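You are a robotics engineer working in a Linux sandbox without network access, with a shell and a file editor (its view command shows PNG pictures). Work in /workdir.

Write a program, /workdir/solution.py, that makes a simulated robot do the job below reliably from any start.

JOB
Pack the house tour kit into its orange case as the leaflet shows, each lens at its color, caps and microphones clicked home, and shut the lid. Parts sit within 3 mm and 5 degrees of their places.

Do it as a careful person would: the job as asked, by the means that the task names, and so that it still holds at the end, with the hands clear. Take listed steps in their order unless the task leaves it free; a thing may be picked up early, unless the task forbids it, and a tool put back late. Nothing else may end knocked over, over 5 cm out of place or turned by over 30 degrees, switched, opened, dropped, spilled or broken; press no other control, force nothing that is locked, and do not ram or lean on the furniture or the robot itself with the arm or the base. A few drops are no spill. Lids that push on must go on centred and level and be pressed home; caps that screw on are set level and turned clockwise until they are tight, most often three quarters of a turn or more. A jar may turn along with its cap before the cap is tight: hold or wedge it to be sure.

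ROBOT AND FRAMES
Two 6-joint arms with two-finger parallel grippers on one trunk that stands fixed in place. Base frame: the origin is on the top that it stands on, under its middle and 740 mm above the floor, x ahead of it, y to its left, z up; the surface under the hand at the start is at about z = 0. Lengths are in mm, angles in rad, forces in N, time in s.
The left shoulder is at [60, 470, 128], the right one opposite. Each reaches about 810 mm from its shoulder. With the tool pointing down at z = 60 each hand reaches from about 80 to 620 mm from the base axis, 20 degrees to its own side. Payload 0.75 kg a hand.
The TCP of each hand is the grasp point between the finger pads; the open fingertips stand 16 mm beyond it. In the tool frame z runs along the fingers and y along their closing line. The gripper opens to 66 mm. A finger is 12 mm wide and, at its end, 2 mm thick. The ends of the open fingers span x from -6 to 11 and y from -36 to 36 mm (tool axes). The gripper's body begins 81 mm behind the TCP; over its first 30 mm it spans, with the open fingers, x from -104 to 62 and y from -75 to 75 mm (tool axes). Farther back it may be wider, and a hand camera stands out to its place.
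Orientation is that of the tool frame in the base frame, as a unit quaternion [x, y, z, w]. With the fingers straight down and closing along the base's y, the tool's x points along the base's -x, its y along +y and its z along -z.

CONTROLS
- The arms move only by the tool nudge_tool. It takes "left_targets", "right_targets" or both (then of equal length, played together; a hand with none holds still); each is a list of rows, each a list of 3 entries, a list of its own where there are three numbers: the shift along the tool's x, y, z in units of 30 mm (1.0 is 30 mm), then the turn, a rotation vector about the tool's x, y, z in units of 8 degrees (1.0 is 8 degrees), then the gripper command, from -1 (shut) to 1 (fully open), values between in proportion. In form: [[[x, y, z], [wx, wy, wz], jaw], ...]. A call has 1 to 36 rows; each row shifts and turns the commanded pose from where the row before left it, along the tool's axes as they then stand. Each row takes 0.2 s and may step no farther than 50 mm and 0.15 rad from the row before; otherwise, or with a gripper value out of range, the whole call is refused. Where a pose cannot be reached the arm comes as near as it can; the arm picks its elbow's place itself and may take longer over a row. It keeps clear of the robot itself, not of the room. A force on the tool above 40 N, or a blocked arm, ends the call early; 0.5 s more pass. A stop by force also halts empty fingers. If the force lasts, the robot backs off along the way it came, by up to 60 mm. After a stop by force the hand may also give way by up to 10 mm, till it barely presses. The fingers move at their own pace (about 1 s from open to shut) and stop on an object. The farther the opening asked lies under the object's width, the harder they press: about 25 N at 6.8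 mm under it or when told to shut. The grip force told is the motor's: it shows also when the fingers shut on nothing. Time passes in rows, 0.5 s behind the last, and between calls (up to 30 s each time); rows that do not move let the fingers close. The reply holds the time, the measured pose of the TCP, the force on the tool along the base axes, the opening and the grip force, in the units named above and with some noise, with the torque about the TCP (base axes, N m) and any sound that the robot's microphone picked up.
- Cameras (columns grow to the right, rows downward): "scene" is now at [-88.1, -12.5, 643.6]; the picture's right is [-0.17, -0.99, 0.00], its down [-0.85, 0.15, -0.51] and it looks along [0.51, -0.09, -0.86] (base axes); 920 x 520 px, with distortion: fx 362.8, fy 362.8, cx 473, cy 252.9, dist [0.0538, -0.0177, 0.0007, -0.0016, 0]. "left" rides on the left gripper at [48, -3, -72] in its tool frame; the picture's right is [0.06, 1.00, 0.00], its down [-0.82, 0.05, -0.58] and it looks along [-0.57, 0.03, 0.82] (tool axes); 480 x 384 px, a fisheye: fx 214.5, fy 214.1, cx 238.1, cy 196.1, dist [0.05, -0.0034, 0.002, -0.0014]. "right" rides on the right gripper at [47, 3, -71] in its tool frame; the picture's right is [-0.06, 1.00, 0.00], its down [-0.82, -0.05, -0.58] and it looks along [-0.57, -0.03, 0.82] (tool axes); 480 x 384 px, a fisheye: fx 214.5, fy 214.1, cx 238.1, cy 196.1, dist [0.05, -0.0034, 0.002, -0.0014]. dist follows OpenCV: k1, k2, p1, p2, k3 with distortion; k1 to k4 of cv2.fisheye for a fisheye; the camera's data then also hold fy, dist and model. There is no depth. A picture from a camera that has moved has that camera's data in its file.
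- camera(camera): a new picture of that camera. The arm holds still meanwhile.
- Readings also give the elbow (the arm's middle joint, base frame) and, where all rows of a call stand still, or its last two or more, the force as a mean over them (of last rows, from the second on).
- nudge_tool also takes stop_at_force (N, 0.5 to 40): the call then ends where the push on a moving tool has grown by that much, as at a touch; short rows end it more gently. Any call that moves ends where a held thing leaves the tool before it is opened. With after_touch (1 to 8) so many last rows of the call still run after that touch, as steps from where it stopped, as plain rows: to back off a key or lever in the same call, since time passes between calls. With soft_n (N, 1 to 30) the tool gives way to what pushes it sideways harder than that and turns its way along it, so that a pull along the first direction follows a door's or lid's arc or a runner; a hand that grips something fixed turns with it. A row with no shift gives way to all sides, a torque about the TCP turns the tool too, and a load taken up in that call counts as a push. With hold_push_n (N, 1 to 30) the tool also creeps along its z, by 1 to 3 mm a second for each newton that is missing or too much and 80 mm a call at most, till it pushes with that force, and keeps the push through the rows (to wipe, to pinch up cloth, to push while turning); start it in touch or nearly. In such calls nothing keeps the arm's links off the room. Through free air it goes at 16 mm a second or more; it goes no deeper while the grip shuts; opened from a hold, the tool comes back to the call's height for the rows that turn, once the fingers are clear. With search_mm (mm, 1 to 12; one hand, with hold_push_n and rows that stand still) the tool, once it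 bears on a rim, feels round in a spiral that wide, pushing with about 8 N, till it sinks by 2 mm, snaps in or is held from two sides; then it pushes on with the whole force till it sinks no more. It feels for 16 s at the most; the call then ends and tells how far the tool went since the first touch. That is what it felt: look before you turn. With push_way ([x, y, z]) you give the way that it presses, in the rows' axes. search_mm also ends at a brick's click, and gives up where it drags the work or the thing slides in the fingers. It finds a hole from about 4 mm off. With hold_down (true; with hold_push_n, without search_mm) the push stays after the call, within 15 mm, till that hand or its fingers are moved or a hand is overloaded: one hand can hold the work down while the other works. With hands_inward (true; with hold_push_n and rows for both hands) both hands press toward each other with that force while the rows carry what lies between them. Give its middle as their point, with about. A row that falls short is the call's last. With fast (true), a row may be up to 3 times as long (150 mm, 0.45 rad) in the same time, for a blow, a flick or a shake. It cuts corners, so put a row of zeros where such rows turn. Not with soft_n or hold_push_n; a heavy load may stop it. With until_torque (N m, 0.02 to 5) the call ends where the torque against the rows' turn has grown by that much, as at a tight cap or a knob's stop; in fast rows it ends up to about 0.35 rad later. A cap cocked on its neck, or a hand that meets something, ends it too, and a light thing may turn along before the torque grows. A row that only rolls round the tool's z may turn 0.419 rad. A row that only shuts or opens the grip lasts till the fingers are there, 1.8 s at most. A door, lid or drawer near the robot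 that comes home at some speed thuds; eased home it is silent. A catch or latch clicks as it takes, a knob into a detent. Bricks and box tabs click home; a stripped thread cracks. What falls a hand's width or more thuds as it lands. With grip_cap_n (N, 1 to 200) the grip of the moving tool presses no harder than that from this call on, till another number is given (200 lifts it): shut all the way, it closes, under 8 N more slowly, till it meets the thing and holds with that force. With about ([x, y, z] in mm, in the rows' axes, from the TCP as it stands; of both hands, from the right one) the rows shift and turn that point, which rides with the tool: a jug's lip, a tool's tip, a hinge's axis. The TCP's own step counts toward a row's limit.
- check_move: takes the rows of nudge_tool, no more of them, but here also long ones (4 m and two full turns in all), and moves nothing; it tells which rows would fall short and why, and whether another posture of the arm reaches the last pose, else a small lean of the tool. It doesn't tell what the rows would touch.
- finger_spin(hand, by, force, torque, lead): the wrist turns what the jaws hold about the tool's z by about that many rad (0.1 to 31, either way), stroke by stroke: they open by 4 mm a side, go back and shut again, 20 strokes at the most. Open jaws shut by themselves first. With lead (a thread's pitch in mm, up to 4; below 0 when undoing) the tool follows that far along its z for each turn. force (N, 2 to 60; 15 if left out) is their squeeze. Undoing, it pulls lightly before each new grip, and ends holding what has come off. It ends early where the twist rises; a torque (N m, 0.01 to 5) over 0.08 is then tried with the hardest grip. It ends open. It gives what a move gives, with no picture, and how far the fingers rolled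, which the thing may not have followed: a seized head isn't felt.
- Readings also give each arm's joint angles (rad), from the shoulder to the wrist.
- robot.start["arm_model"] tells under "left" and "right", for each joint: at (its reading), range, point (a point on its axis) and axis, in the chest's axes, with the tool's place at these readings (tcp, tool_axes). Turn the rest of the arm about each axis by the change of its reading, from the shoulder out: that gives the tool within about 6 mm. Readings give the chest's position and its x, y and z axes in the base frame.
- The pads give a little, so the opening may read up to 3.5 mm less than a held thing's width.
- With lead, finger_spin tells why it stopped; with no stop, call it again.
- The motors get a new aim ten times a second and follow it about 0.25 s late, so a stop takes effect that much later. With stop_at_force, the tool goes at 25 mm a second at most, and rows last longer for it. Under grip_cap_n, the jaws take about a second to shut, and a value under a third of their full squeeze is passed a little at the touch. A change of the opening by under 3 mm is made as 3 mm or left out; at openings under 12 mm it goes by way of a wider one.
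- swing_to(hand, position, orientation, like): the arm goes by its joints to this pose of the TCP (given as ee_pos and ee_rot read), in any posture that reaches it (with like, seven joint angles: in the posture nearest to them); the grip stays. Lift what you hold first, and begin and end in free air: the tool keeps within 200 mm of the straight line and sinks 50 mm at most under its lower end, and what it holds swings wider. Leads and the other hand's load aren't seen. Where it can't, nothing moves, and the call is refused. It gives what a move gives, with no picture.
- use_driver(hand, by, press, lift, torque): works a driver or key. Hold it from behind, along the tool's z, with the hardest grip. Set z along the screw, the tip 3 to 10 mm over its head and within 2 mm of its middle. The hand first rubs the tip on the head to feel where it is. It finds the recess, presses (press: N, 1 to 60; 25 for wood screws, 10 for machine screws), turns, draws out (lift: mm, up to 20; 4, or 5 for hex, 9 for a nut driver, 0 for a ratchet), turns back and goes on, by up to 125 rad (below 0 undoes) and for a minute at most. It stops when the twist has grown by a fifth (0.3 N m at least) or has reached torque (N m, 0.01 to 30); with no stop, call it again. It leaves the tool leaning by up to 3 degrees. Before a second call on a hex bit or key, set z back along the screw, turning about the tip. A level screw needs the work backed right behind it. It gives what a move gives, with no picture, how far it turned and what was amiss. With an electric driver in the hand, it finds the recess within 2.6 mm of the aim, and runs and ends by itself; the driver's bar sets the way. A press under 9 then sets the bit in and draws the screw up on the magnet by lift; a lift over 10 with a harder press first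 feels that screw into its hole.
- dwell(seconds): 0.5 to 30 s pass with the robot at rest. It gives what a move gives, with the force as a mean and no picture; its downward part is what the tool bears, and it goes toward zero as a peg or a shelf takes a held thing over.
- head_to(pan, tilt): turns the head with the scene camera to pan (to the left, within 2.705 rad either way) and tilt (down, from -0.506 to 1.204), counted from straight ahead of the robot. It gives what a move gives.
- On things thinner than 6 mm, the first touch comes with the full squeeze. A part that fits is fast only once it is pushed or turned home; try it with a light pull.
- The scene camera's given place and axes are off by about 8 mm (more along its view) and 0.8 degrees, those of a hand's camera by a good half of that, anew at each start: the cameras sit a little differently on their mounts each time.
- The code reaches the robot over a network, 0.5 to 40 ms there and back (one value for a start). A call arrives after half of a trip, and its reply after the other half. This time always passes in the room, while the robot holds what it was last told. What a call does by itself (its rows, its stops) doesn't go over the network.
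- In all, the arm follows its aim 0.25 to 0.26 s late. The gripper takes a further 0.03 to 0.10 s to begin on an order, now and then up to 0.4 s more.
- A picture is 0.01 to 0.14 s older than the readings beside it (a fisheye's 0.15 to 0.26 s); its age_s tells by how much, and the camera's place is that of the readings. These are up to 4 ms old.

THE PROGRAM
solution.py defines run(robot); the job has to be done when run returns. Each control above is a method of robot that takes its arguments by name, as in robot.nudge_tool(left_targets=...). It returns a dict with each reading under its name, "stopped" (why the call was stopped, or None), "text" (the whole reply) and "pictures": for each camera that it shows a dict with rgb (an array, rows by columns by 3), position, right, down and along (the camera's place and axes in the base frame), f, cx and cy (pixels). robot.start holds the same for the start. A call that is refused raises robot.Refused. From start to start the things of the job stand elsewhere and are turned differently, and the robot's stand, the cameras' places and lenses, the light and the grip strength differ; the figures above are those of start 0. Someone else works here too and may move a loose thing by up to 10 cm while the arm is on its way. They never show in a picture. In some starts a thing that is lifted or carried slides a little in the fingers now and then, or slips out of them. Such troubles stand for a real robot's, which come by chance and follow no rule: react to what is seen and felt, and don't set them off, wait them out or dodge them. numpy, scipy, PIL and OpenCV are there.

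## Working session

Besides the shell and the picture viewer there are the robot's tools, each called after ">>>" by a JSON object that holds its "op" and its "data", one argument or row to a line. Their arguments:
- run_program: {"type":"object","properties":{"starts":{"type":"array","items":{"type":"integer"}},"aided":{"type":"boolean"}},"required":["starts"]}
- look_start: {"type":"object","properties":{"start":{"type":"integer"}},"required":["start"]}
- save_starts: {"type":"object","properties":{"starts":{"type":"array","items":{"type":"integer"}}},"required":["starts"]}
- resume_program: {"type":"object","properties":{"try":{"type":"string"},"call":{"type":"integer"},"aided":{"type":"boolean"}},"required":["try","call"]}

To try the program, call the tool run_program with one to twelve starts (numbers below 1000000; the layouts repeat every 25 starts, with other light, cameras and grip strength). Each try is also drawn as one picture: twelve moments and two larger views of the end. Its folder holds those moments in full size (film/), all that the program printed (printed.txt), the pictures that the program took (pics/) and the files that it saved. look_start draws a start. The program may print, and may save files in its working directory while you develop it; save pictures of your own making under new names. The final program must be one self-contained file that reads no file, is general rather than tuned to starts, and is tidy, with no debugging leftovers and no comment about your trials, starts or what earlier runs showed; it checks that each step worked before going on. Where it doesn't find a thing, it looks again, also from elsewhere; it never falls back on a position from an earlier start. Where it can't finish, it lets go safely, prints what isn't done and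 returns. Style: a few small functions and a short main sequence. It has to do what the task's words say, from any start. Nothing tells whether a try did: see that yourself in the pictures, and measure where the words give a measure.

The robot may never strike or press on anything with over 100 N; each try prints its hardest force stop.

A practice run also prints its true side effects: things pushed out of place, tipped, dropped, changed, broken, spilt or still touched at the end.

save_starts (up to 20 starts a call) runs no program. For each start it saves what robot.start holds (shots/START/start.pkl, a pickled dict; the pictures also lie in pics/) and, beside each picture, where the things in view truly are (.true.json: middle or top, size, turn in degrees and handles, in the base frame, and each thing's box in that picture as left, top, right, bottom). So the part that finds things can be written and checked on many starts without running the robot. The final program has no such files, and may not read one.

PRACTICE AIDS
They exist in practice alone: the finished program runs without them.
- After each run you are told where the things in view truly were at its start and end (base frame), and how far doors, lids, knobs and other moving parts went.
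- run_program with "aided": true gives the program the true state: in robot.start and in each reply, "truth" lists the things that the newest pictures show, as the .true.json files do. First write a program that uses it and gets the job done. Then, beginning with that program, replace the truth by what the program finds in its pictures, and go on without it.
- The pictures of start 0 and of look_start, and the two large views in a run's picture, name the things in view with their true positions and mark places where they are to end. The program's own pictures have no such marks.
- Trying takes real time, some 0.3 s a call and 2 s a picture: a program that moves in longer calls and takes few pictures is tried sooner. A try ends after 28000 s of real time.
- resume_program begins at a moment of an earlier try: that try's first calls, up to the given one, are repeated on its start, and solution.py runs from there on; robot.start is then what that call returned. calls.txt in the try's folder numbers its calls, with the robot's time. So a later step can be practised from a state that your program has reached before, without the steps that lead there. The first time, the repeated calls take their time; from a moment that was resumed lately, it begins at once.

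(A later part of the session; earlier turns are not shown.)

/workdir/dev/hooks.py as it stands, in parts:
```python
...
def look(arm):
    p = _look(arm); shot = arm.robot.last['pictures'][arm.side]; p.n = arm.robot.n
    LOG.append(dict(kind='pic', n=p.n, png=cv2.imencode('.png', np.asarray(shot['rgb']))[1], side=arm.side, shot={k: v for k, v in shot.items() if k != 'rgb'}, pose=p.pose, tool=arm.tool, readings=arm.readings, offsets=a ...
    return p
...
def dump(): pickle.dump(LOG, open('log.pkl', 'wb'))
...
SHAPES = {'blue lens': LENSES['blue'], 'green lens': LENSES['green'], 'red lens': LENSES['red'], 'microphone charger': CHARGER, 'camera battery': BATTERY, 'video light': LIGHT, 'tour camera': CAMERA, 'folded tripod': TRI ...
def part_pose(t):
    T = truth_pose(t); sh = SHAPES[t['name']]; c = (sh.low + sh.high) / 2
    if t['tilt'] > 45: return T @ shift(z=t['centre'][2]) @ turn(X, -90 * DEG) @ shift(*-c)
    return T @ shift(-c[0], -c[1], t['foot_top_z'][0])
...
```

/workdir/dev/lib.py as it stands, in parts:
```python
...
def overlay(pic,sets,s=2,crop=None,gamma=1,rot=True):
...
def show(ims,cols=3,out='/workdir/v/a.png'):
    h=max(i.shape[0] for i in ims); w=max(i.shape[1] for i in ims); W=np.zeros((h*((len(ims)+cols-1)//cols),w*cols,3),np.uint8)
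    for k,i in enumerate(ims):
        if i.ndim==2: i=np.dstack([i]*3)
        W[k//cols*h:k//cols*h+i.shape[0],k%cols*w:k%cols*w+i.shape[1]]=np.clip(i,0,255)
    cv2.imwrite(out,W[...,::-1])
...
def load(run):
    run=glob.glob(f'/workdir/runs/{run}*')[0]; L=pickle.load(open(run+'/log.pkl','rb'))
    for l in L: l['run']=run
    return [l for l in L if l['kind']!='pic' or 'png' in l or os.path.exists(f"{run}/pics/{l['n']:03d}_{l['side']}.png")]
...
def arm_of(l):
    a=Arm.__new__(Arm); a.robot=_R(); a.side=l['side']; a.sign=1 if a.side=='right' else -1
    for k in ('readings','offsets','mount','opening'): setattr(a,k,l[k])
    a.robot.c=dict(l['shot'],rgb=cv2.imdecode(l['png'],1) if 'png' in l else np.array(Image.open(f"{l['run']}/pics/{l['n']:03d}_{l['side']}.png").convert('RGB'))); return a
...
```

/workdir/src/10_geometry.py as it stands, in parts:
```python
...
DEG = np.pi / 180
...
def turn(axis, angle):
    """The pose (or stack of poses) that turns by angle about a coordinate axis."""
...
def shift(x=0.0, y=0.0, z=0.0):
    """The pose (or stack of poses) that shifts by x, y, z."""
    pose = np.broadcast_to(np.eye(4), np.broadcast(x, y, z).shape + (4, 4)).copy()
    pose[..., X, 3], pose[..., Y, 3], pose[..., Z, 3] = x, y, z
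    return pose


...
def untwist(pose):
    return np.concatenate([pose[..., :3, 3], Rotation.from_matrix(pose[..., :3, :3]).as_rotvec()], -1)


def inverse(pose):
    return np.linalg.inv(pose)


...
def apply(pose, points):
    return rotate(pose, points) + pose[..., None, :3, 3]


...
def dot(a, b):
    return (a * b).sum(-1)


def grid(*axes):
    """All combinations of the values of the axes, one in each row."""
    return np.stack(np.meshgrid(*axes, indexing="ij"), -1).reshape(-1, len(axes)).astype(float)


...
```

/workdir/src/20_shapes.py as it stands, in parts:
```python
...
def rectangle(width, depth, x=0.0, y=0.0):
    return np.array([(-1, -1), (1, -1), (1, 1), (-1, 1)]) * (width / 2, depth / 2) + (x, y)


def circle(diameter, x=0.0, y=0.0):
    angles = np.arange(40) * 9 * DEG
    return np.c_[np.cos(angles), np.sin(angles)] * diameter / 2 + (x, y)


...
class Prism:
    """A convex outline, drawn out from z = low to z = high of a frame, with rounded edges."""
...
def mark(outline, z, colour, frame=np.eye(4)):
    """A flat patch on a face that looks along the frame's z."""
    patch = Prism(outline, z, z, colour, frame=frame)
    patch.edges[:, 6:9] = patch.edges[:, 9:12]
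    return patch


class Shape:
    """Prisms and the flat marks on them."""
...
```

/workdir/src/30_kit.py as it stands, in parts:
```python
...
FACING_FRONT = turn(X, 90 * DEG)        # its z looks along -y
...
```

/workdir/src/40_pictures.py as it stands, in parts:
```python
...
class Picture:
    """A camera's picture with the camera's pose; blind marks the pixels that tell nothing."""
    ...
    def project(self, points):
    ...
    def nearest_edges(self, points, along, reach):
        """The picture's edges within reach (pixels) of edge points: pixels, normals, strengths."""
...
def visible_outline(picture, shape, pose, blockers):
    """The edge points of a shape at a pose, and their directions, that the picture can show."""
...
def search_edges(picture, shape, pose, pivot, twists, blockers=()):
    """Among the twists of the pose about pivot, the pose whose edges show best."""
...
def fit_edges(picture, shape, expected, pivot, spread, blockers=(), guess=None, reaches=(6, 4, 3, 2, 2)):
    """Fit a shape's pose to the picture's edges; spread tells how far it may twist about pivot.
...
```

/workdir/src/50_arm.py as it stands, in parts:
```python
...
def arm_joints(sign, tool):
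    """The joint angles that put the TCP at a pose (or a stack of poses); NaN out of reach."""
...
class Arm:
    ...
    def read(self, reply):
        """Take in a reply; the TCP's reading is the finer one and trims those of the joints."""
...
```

View /workdir/v/a.png

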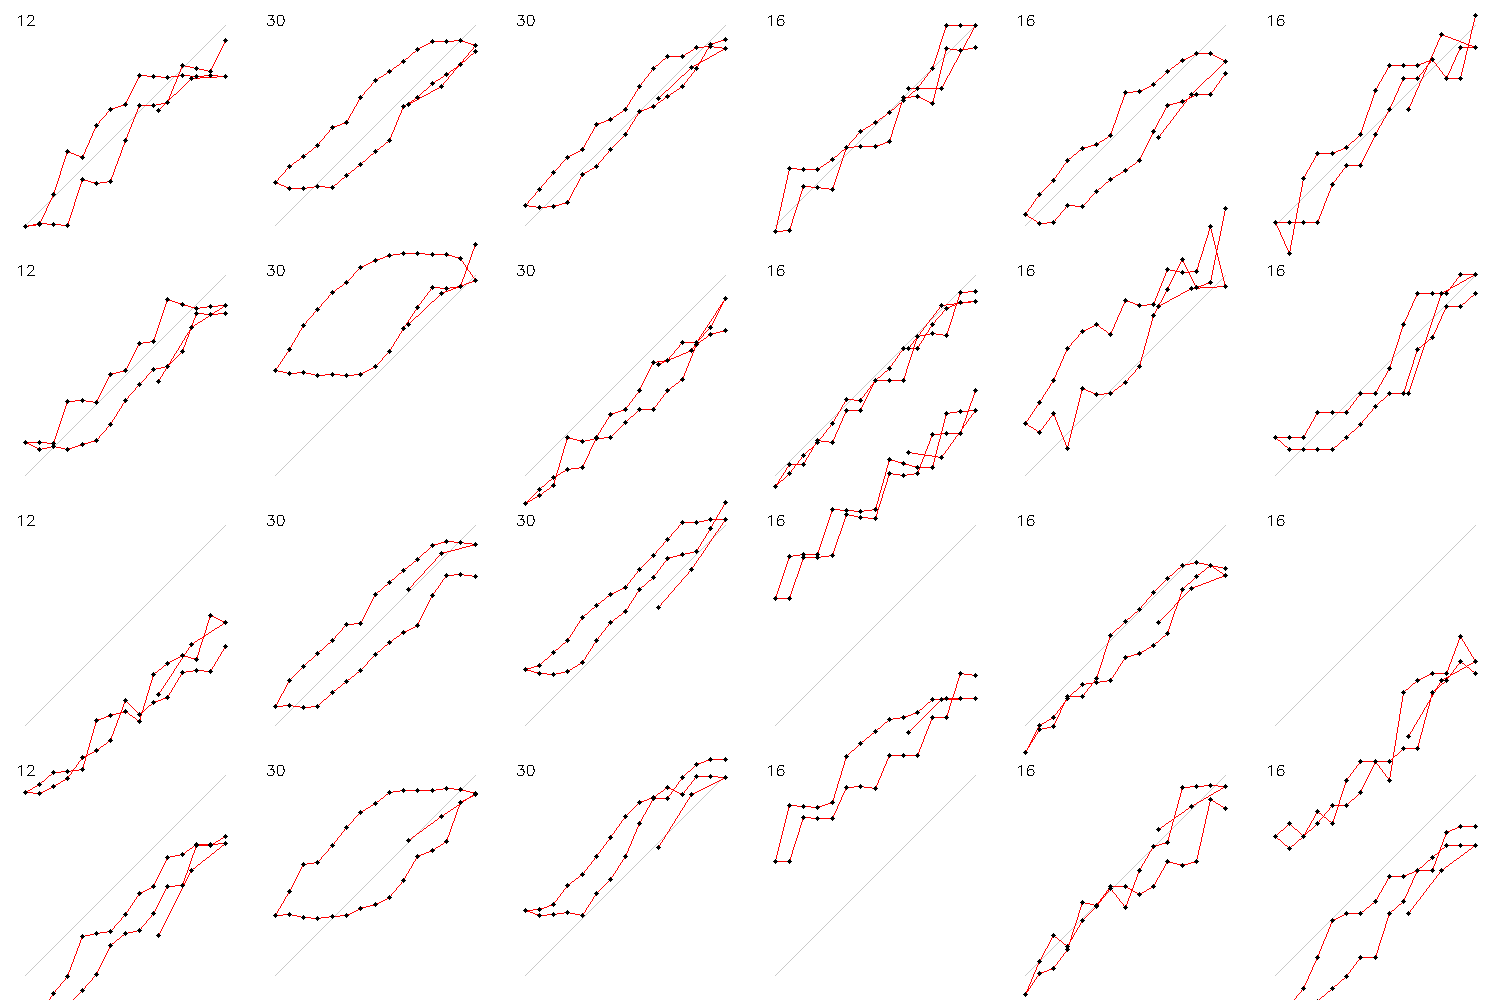

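```bash
cd /workdir && cat > /tmp/t.py <<'E'
exec(open('/workdir/dev/lib.py').read())
np.set_printoptions(precision=1)
L=load('013_start3'); l=[l for l in L if l['kind']=='loop'][0]; a0=l['data'][0][0]
for A,Q,d in l['data']:
    T=shift(*d['right_ee_pos']); T[:3,:3]=Rotation.from_quat(d['right_ee_rot']).as_matrix(); q=np.delete(d['right_joint angles'],2)
    print(((A-a0)*1000).round(0).astype(int),(q*1000).round().astype(int),(arm_joints(1,T)-a0)*1000,d['right_elbow'])
print(d['text'][-600:])
E
python3 /tmp/t.py
```

```text
[0 0 0 0 0 0] [  -7 -230 2229  115 1143 -260] [-12.3  -0.3  -4.3  22.4  -5.5 -22.2] [48.9, -469.9, 434.0]
[ 4 10 10  5  5  5] [   0 -220 2239  115 1148 -251] [ -6.2  10.2   7.8  21.1  -0.8 -12.4] [53.0, -469.9, 434.0]
[ 8 20 20 11 11 11] [   2 -216 2255  122 1150 -248] [ -4.4  13.7  21.9  29.9   2.6 -11.2] [53.0, -469.9, 434.0]
[ 6 16 16  8  8  8] [   3 -216 2255  122 1152 -244] [-3.5 13.8 22.5 29.7  3.4 -6.1] [54.2, -470.0, 434.0]
[ 5 11 11  6  6  6] [  -2 -216 2253  122 1152 -250] [ -8.8  14.5  21.1  29.4   4.7 -11.1] [54.2, -470.0, 434.0]
[3 7 7 4 4 4] [  -2 -218 2253  113 1152 -250] [ -8.2  12.7  21.8  20.9   2.9 -12.9] [53.0, -469.9, 434.1]
[1 3 3 2 2 2] [  -3 -222 2248  113 1150 -251] [ -8.6   9.4  16.1  19.9   1.8 -12.4] [51.7, -470.0, 434.1]
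[-1 -1 -1 -1 -1 -1] [  -5 -225 2244  113 1148 -253] [-10.3   5.2  11.9  21.3  -1.5 -14.5] [51.0, -469.9, 433.9]
[-2 -6 -6 -3 -3 -3] [  -9 -229 2239  115 1145 -267] [-15.2   2.6   6.8  20.3  -3.1 -28.9] [50.0, -470.0, 434.1]
[ -4 -10 -10  -5  -5  -5] [  -9 -232 2234  106 1143 -264] [-14.2  -1.3   1.5  12.9  -5.1 -26.4] [49.1, -470.0, 433.9]
[ -6 -14 -14  -8  -8  -8] [  -9 -241 2232  106 1141 -264] [-16.1 -10.4   0.1  14.9  -8.3 -28.7] [46.2, -469.9, 434.0]
[ -7 -19 -19 -10 -10 -10] [ -10 -241 2229  106 1134 -267] [-16.2 -10.6  -3.3  14.3 -14.9 -28.7] [46.2, -469.9, 434.0]
[ -9 -23 -23 -12 -12 -12] [ -16 -246 2225  106 1131 -274] [-21.8 -15.6  -7.   14.  -17.7 -35.9] [44.8, -469.9, 432.9]
[-11 -27 -27 -14 -14 -14] [ -16 -250 2218   99 1131 -272] [-21.9 -19.6 -13.9   6.6 -17.9 -34.5] [43.0, -469.9, 432.8]
[-13 -31 -31 -17 -17 -17] [ -16 -253 2215   99 1126 -276] [-21.8 -23.4 -17.9   6.3 -22.1 -38.1] [41.9, -470.1, 432.9]
[-14 -36 -36 -19 -19 -19] [ -17 -258 2211   99 1126 -278] [-24.4 -26.9 -22.2   7.5 -22.1 -40.8] [41.1, -470.1, 433.1]
[-16 -40 -40 -21 -21 -21] [ -17 -265 2210   93 1122 -276] [-24.1 -35.4 -22.7  -1.5 -26.6 -36.9] [39.0, -469.9, 433.0]
[-14 -36 -36 -19 -19 -19] [ -17 -265 2208   93 1126 -274] [-24.  -36.1 -22.9  -1.9 -23.7 -36.5] [39.0, -469.9, 433.0]
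[-13 -31 -31 -17 -17 -17] [ -17 -265 2208   99 1127 -276] [-24.1 -35.2 -24.8   6.4 -19.4 -39.7] [39.0, -469.9, 433.0]
[-11 -27 -27 -14 -14 -14] [ -16 -265 2210   99 1131 -274] [-22.6 -34.8 -24.    5.6 -16.8 -37.8] [39.0, -469.9, 433.0]
[ -9 -23 -23 -12 -12 -12] [ -14 -262 2211   99 1133 -271] [-20.3 -31.1 -20.2   6.4 -16.3 -33.8] [40.0, -470.0, 433.0]
[ -7 -19 -19 -10 -10 -10] [ -14 -258 2218  105 1133 -271] [-19.7 -27.5 -14.2  13.7 -14.9 -34.6] [41.0, -469.9, 433.0]
[ -6 -14 -14  -8  -8  -8] [ -12 -255 2224  105 1134 -269] [-18.1 -23.6  -9.2  12.2 -14.1 -30.8] [42.0, -469.9, 433.1]
[ -4 -10 -10  -5  -5  -5] [  -7 -251 2227  105 1138 -264] [-13.6 -18.5  -6.3  12.5 -10.4 -26.7] [43.1, -469.9, 433.1]
[-2 -6 -6 -3 -3 -3] [  -9 -246 2234  112 1138 -264] [-14.1 -16.8   1.7  18.1 -11.4 -26. ] [44.0, -470.0, 433.1]
[-1 -1 -1 -1 -1 -1] [  -7 -244 2238  112 1140 -262] [-12.3 -13.5   5.4  17.1 -10.7 -22.1] [45.1, -469.9, 434.0]
[1 3 3 2 2 2] [  -7 -241 2243  112 1141 -262] [-11.9 -11.3  10.7  17.9  -8.  -22.2] [46.0, -469.9, 434.0]
[3 7 7 4 4 4] [  -3 -232 2244  119 1148 -253] [ -9.2  -1.7  11.3  24.1   0.2 -14.1] [48.9, -469.8, 433.8]
[ 5 11 11  6  6  6] [  -3 -227 2244  119 1150 -251] [ -9.7   3.7  13.3  25.4   1.  -13.5] [51.0, -469.9, 433.9]
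[ 6 16 16  8  8  8] [  -3 -227 2251  119 1152 -248] [ -9.    4.7  19.5  24.2   3.5 -10.5] [51.0, -469.9, 433.9]
[ 8 20 20 11 11 11] [   0 -227 2260  126 1152 -250] [ -7.    4.3  26.9  32.4   3.4 -12.7] [51.0, -469.9, 433.9]
, 0.0, 1.805, -0.03, 1.806, 0.023]
left_elbow: [-26.0, 459.9, 421.0]
right_ee_pos: [311.2, -447.4, 101.6]
right_ee_rot: [-0.097, 0.993, 0.059, -0.014]
right_wrist_force: [0.1, 0.1, 0.4]
right_mean force: [0.39, -0.11, 0.82]
right_moment: [-0.06, -0.12, 0.02]
right_grip_width: 66.0
right_grip_force: 0.1
right_joint angles: [0.0, -0.227, 0.0, 2.26, 0.126, 1.152, -0.25]
right_elbow: [51.0, -469.9, 433.9]
right joints allow a turn about the tool's z of: [3.316, -2.793]
chest position: [-0.1, 0.0, 128.1]
chest axes: [[1.0, 0.0, 0.0], [0.0, 1.0, 0.0], [0.0, 0.0, 1.0]]
head pan, tilt: [-0.012, 0.977]
```

```bash
cd /workdir
cat > /tmp/t.py <<'E'
exec(open('/workdir/dev/lib.py').read()); exec(open('/workdir/dev/hooks.py').read().split('_look =')[0]); exec('def truth_pose'+open('/workdir/dev/hooks.py').read().split('def truth_pose')[1])
L=load('012'); K={l['side']:l for l in load('013_start27') if l['kind']=='pic'}
truth=json.load(open('/workdir/shots/2/pics/000_scene.true.json'))['things']
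ims=[]; V=[]
for l in L:
    if l['kind']=='pic' and l['tag'] not in ('cal','lid'):
        a=arm_of(l); a.offsets=K[a.side]['offsets']; a.mount=K[a.side]['mount']; p=a.look(); name,i=l['tag'].rsplit(' ',1); t=truth[int(i)]; sh=SHAPES[name]; T0=part_pose(t); c=apply(T0,sh.corners).mean(0); piv=shift(*c)
        T=search_edges(p,sh,T0,piv,grid(np.arange(-16,17,1.5),np.arange(-16,17,1.5),(-8,-4,0,4,8),[0],[0],np.array([-4,0,4])*DEG))
        T,g=fit_edges(p,sh,T,shift(*apply(T,sh.corners).mean(0)),(3,3,4,.03,.03,.05),reaches=(3,3,2,2)); V.append((name,p,T))
        print(name,round(g,2),untwist(inverse(piv)@T@inverse(T0)@piv)*[1,1,1,57,57,57])
        ims.append(cv2.resize(overlay(p,[visible_outline(p,sh,T,[])[0]],4,(apply(T,sh.corners).mean(0),85 if 'trip' in name or 'charg' in name or 'light' in name or 'tour' in name else 55),.7),(470,470),interpolation=cv2.INTER_AREA))
pickle.dump([(n,p.__dict__,T) for n,p,T in V],open('/workdir/dev/parts.pkl','wb'))
show(ims[0:9:3]+ims[1:2]+ims[9:17],4); show(ims[17:29],4,'/workdir/v/b.png'); show(ims[29:],4,'/workdir/v/c.png')
E
python3 /tmp/t.py
```

```text
blue lens 0.62 [-16.97  -6.97 -13.01   0.08  -0.58  -3.98]
blue lens 0.66 [-9.18 -3.38 -8.78  0.32 -0.82  3.83]
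blue lens 0.65 [-7.57 -5.66 -1.36  0.3  -0.49 -4.05]
green lens 0.66 [-3.42 -2.26 -6.31  2.33  0.12  4.17]
green lens 0.78 [-7.79 -4.01 -0.44 -2.45 -1.15  0.46]
green lens 0.42 [-5.72 -3.94  0.26  0.45 -0.06 -2.39]
red lens 0.51 [-7.46 -4.55 -9.74  5.43  0.59  4.43]
red lens 0.67 [-8.71 -6.4  -9.4   0.44 -0.99  4.54]
red lens 0.71 [-6.42 -7.59 -2.46  1.57  0.65  4.2 ]
microphone charger 0.66 [-8.2   3.7  -6.75 -1.15  3.21  0.86]
microphone charger 0.9 [ 6.31  2.37  1.74 -1.89  0.65 -1.2 ]
microphone charger 0.74 [ 7.13  2.55 -6.44  0.31 -0.06 -0.  ]
microphone charger 0.48 [ 7.74 -0.59 -2.76  0.38 -2.17 -4.04]
camera battery 1.0 [ 4.2   1.75 -6.29  0.55 -0.84  0.07]
camera battery 0.85 [ 4.31 14.07 -5.94  1.11  0.44 -2.03]
camera battery 0.86 [ 3.33  4.19 -6.09 -1.71 -0.69 -3.22]
camera battery 0.75 [ 4.96  1.68 -0.65 -1.07  2.06 -1.37]
video light 0.73 [ 3.91 -5.58  1.28 -1.26 -0.59  2.41]
video light 0.9 [ 3.47  2.27 -5.63 -2.1  -0.1   0.71]
video light 0.82 [ 0.93  2.81 -5.6  -0.74  0.14 -0.11]
video light 0.65 [ 5.77  5.53  4.38  1.11 -0.73 -1.51]
tour camera 0.82 [ 1.34  0.58 -4.63  1.47  1.29  0.45]
tour camera 0.83 [ 3.58  3.68 -4.8  -1.73 -0.75 -0.5 ]
tour camera 0.62 [ 2.89  0.03 -6.4  -0.08 -2.07  0.99]
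tour camera 0.56 [ 2.89  0.41  2.35  2.29 -1.61 -0.2 ]
folded tripod 0.52 [ -6.68 -16.77 -11.66   3.93   1.55   3.56]
folded tripod 0.88 [ -7.27 -12.22 -11.73   1.89  -1.47  -1.59]
folded tripod 0.63 [ -4.04 -11.3   -9.5    0.23  -2.47  -4.06]
folded tripod 0.67 [-8.61 -4.97 -2.62  0.75  0.15  1.02]
lens cap 0.8 [ -7.43 -10.53  -0.28  -0.69  -2.54  -0.02]
lens cap 0.94 [-8.23 -9.39 -9.91  0.14  0.06  4.13]
lens cap 0.79 [-6.46 -8.62 -0.7   0.23  0.21  0.63]
clip microphone 0.5 [ -6.51   6.73 -11.45   0.28  -0.31  -1.13]
clip microphone 0.6 [ 8.66 22.17 -1.96 -1.39  1.5  -2.81]
clip microphone 0.56 [13.11  9.44  2.11  1.82  1.58 -1.98]
clip microphone 0.44 [-0.95 14.43 -9.1  -1.01 -2.1   1.26]
```

View /workdir/v/a.png

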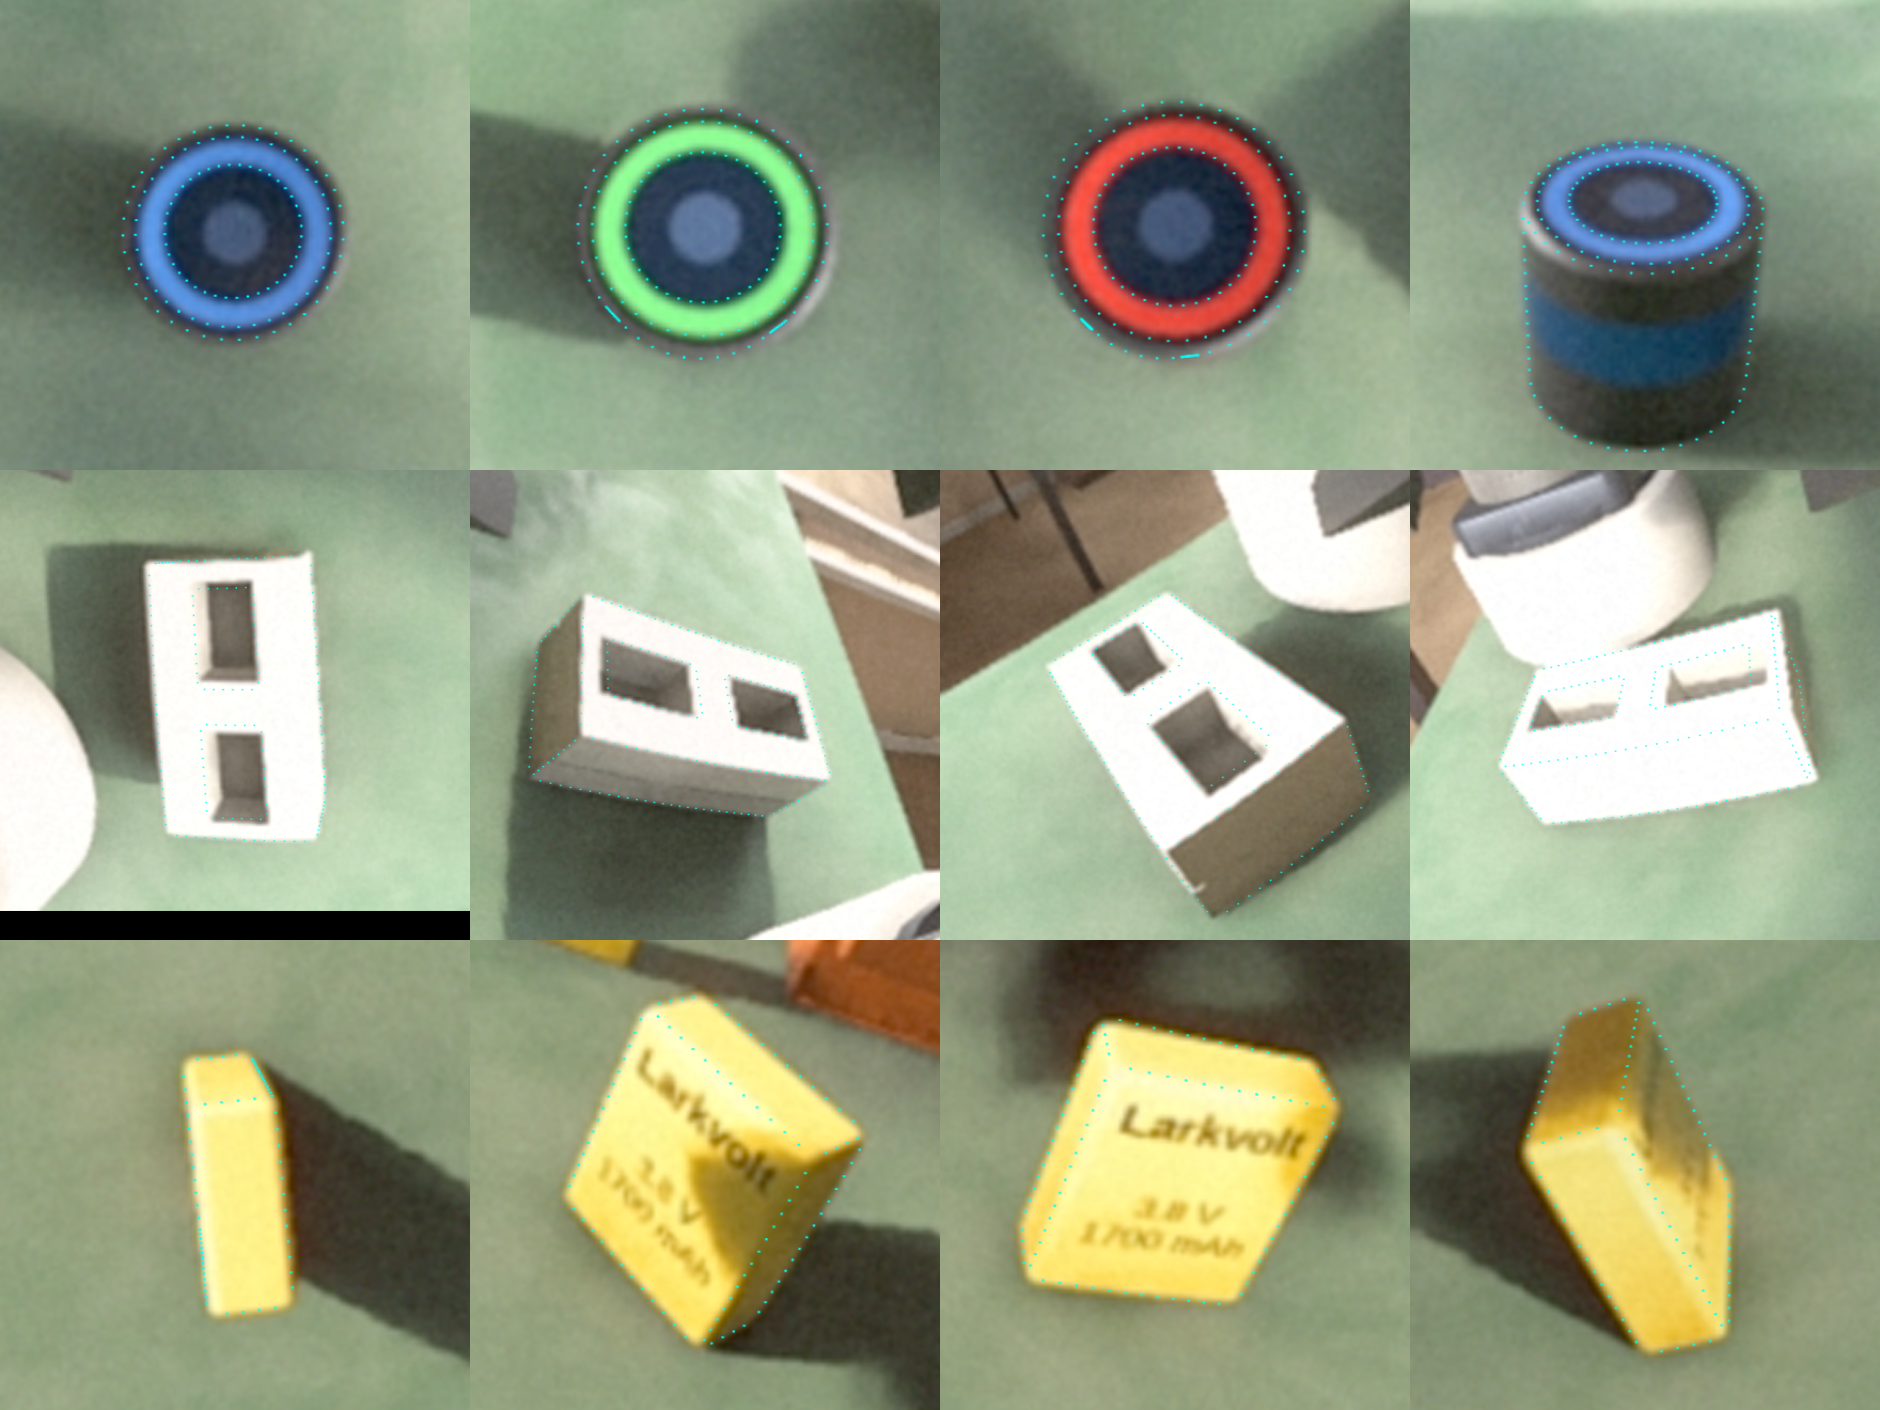

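View /workdir/v/b.png

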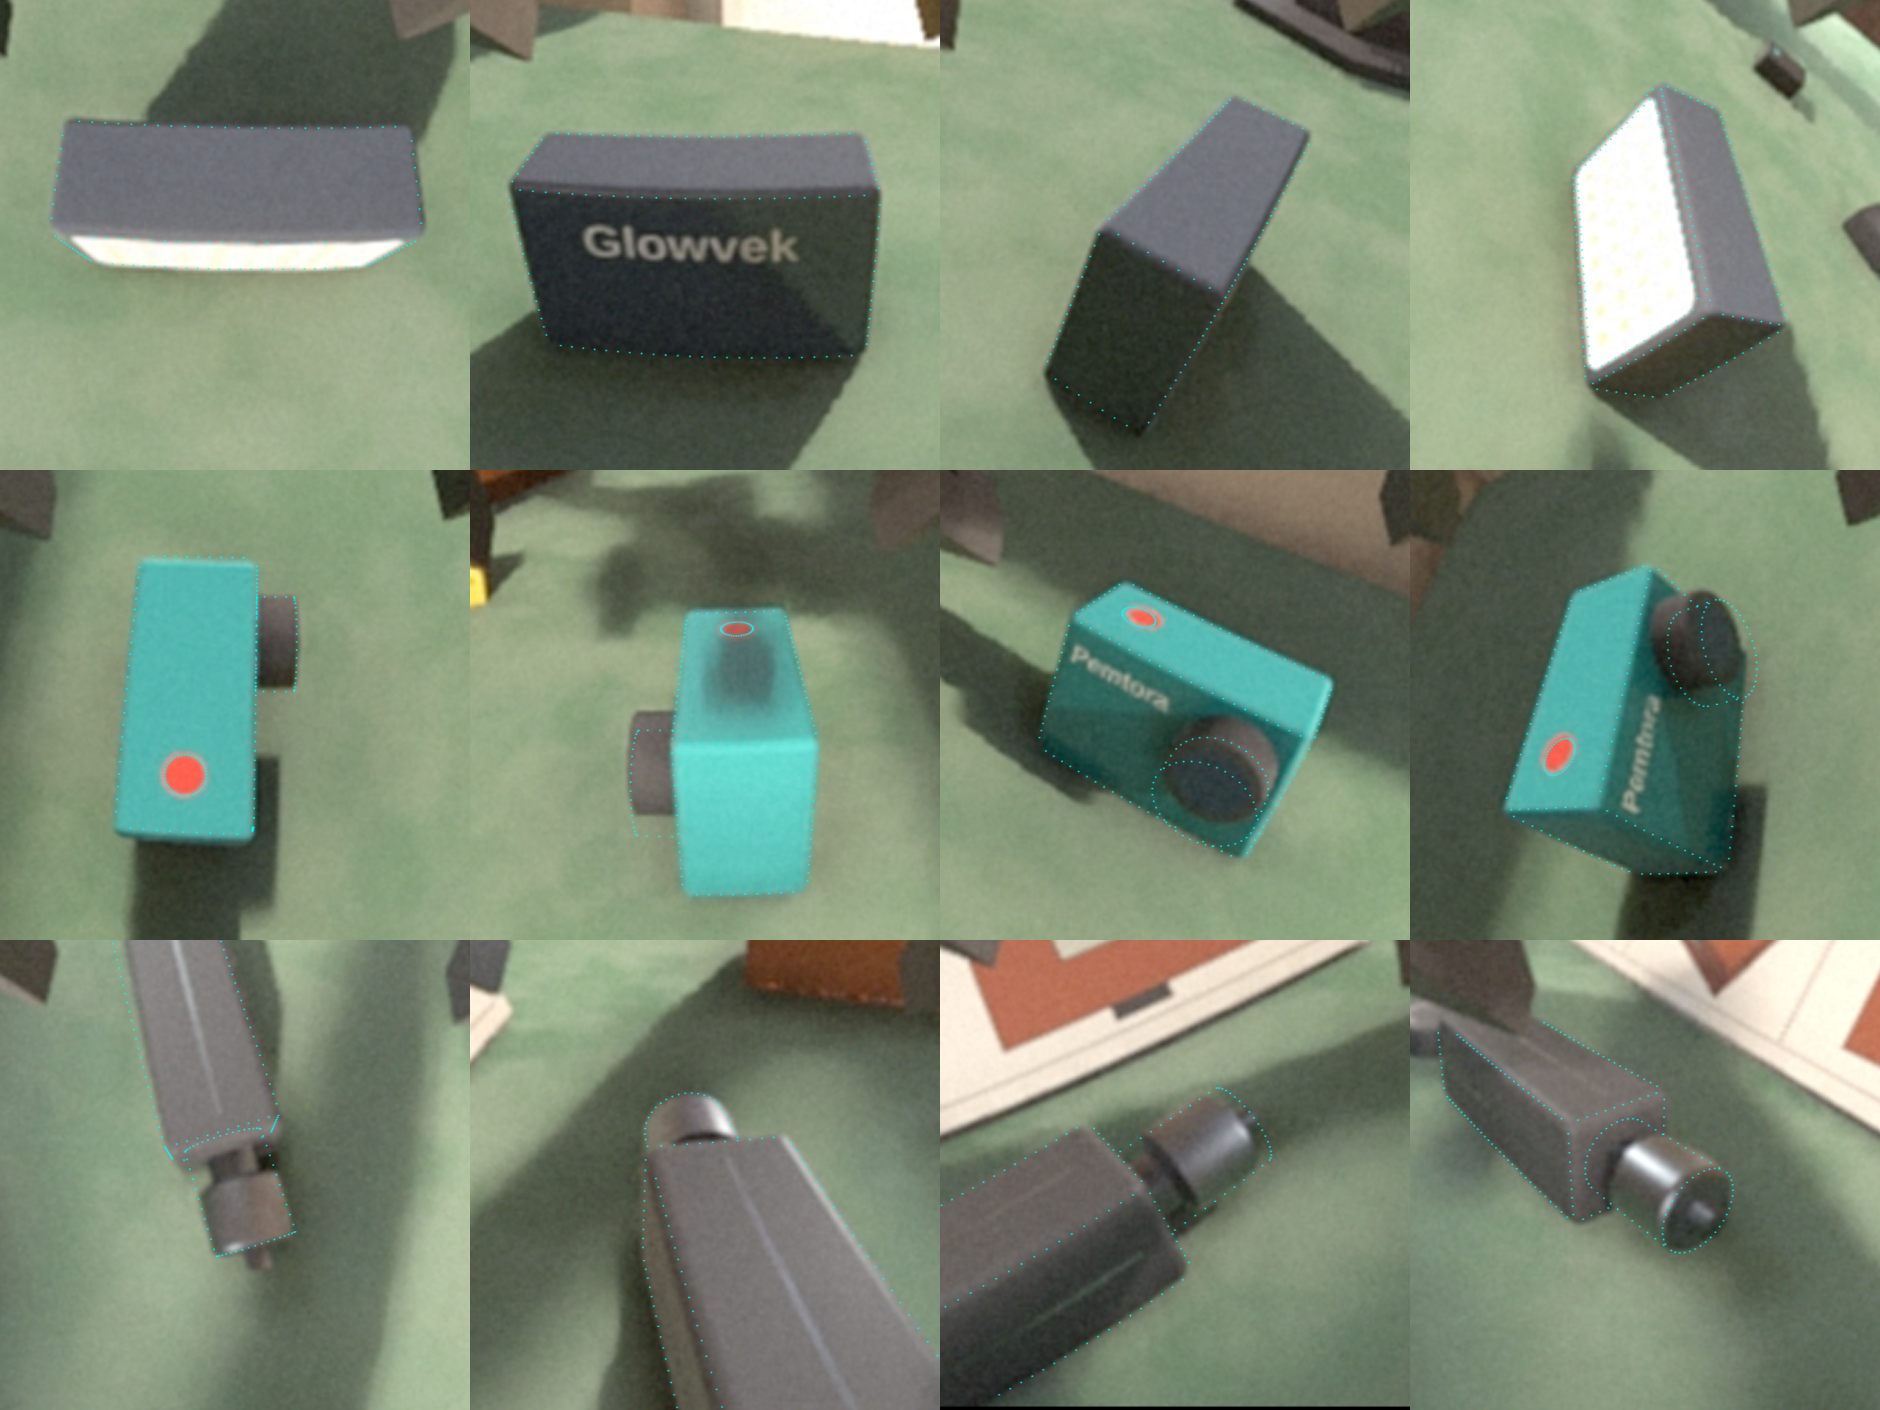

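```bash
cd /workdir && cat > dev/shapefit.py <<'E'
exec(open('/workdir/dev/lib.py').read())
V=[]
for n,d,T in pickle.load(open('/workdir/dev/parts.pkl','rb')):
    p=Picture.__new__(Picture); p.__dict__=d; V.append([n,p,T])
AX=turn(Z,90*DEG)@FACING_FRONT
def lens(h): return lambda o,i,f,c: Shape(Prism(circle(34),0,h,'d',f),mark(circle(o),h,'c'),mark(circle(i),h,'d'),mark(circle(c),h,'d'))
M={'blue lens':(lens(34),dict(o=29,i=21,f=1.2,c=9.5)),'green lens':(lens(30),dict(o=29,i=21,f=1.2,c=9.5)),'red lens':(lens(42),dict(o=29,i=21,f=1.2,c=9.5)),
'microphone charger':(lambda x,w,h,f:Shape(Prism(rectangle(72,38),0,26,'w',f),*(mark(rectangle(w,h,s*x),26,None) for s in (-1,1))),dict(x=18,w=25,h=15,f=.3)),
'camera battery':(lambda f:Shape(Prism(rectangle(34,13),0,40,'y',f)),dict(f=1.2)),
'video light':(lambda f,w,h,z:Shape(Prism(rectangle(66,22),0,42,'d',f),mark(rectangle(w,h,0,z),11,'w',FACING_FRONT)),dict(f=1.2,w=60,h=36,z=21)),
'tour camera':(lambda f,d,x,z,l,bx,bd:Shape(Prism(rectangle(58,26),0,42,'t',f),Prism(circle(d,x,z),13,l,'d',frame=FACING_FRONT),mark(circle(bd,bx,0),42,'r')),dict(f=1.2,d=22,x=15,z=26,l=22,bx=-18,bd=8)),
'folded tripod':(lambda f,L,d,a,b,n:Shape(Prism(rectangle(L,28),0,28,'d',f),Prism(circle(d,0,14),L/2+a,L/2+b,None,.5,frame=AX),Prism(circle(n,0,14),L/2,L/2+a,None,frame=AX)),dict(f=1.5,L=82,d=21,a=8,b=24,n=12)),
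'lens cap':(lambda f,h:Shape(Prism(circle(39),0,h,'d',f)),dict(f=.5,h=12)),
'clip microphone':(lambda f,z,d:Shape(Prism(rectangle(24,14),0,28,'d',f),mark(circle(d,0,z),7,'c',FACING_FRONT)),dict(f=1,z=22,d=4.5))}
def score(sh,vs,update=False):
    s=0
    for v in vs:
        n,p,T=v; T,_=fit_edges(p,sh,T,shift(*apply(T,sh.corners).mean(0)),(3,3,4,.03,.03,.03),reaches=(3,2) if update else (2,))
        P,A=visible_outline(p,sh,T,[]); f,nn,st=p.nearest_edges(P,A,2); s+=np.mean(np.exp(-(dot(p.project(P)-f,nn)/.7)**2)*np.minimum(st/8,1))
        if update: v[2]=T
    return s/len(vs)
ims=[]
for name,(f,P) in M.items():
    if len(sys.argv)>1 and not any(a in name for a in sys.argv[1:]): continue
    vs=[v for v in V if v[0]==name]
    for r,st in enumerate((.8,.4,.2)):
        for k in P:
            score(f(**P),vs,True); xs=[x for x in P[k]+st*np.arange(-3,4) if k!='f' or 0<=x<3]; P[k]=round(float(xs[np.argmax([score(f(**{**P,k:x}),vs) for x in xs])]),2)
    print(name,P,round(score(f(**P),vs,True),2))
    if name in ('folded tripod','lens cap','clip microphone'):
        for n,p,T in vs: sh=f(**P); ims.append(cv2.resize(overlay(p,[visible_outline(p,sh,T,[])[0]],4,(apply(T,sh.corners).mean(0),100 if 'trip' in name else 50),.6),(400,400),interpolation=cv2.INTER_AREA))
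show(ims,4)
E
time python3 dev/shapefit.py
```

```text
blue lens {'o': 28.0, 'i': 21.2, 'f': 1.2, 'c': 9.1} 0.74
green lens {'o': 28.8, 'i': 21.6, 'f': 0.6, 'c': 9.3} 0.63
red lens {'o': 27.8, 'i': 21.0, 'f': 1.4, 'c': 8.9} 0.8
microphone charger {'x': 18.8, 'w': 24.4, 'h': 15.0, 'f': 0.7} 0.73
camera battery {'f': 2.8} 0.98
video light {'f': 2.8, 'w': 60.2, 'h': 36.8, 'z': 20.4} 0.87
tour camera {'f': 2.8, 'd': 21.6, 'x': 14.4, 'z': 27.2, 'l': 22.0, 'bx': -16.8, 'bd': 7.8} 0.79
folded tripod {'f': 2.5, 'L': 82.4, 'd': 19.8, 'a': 8.0, 'b': 24.0, 'n': 11.4} 0.68
lens cap {'f': 2.5, 'h': 13.8} 0.78
clip microphone {'f': 2.8, 'z': 22.6, 'd': 3.9} 0.6
real	0m14.888s
user	0m14.988s
sys	0m0.112s
```

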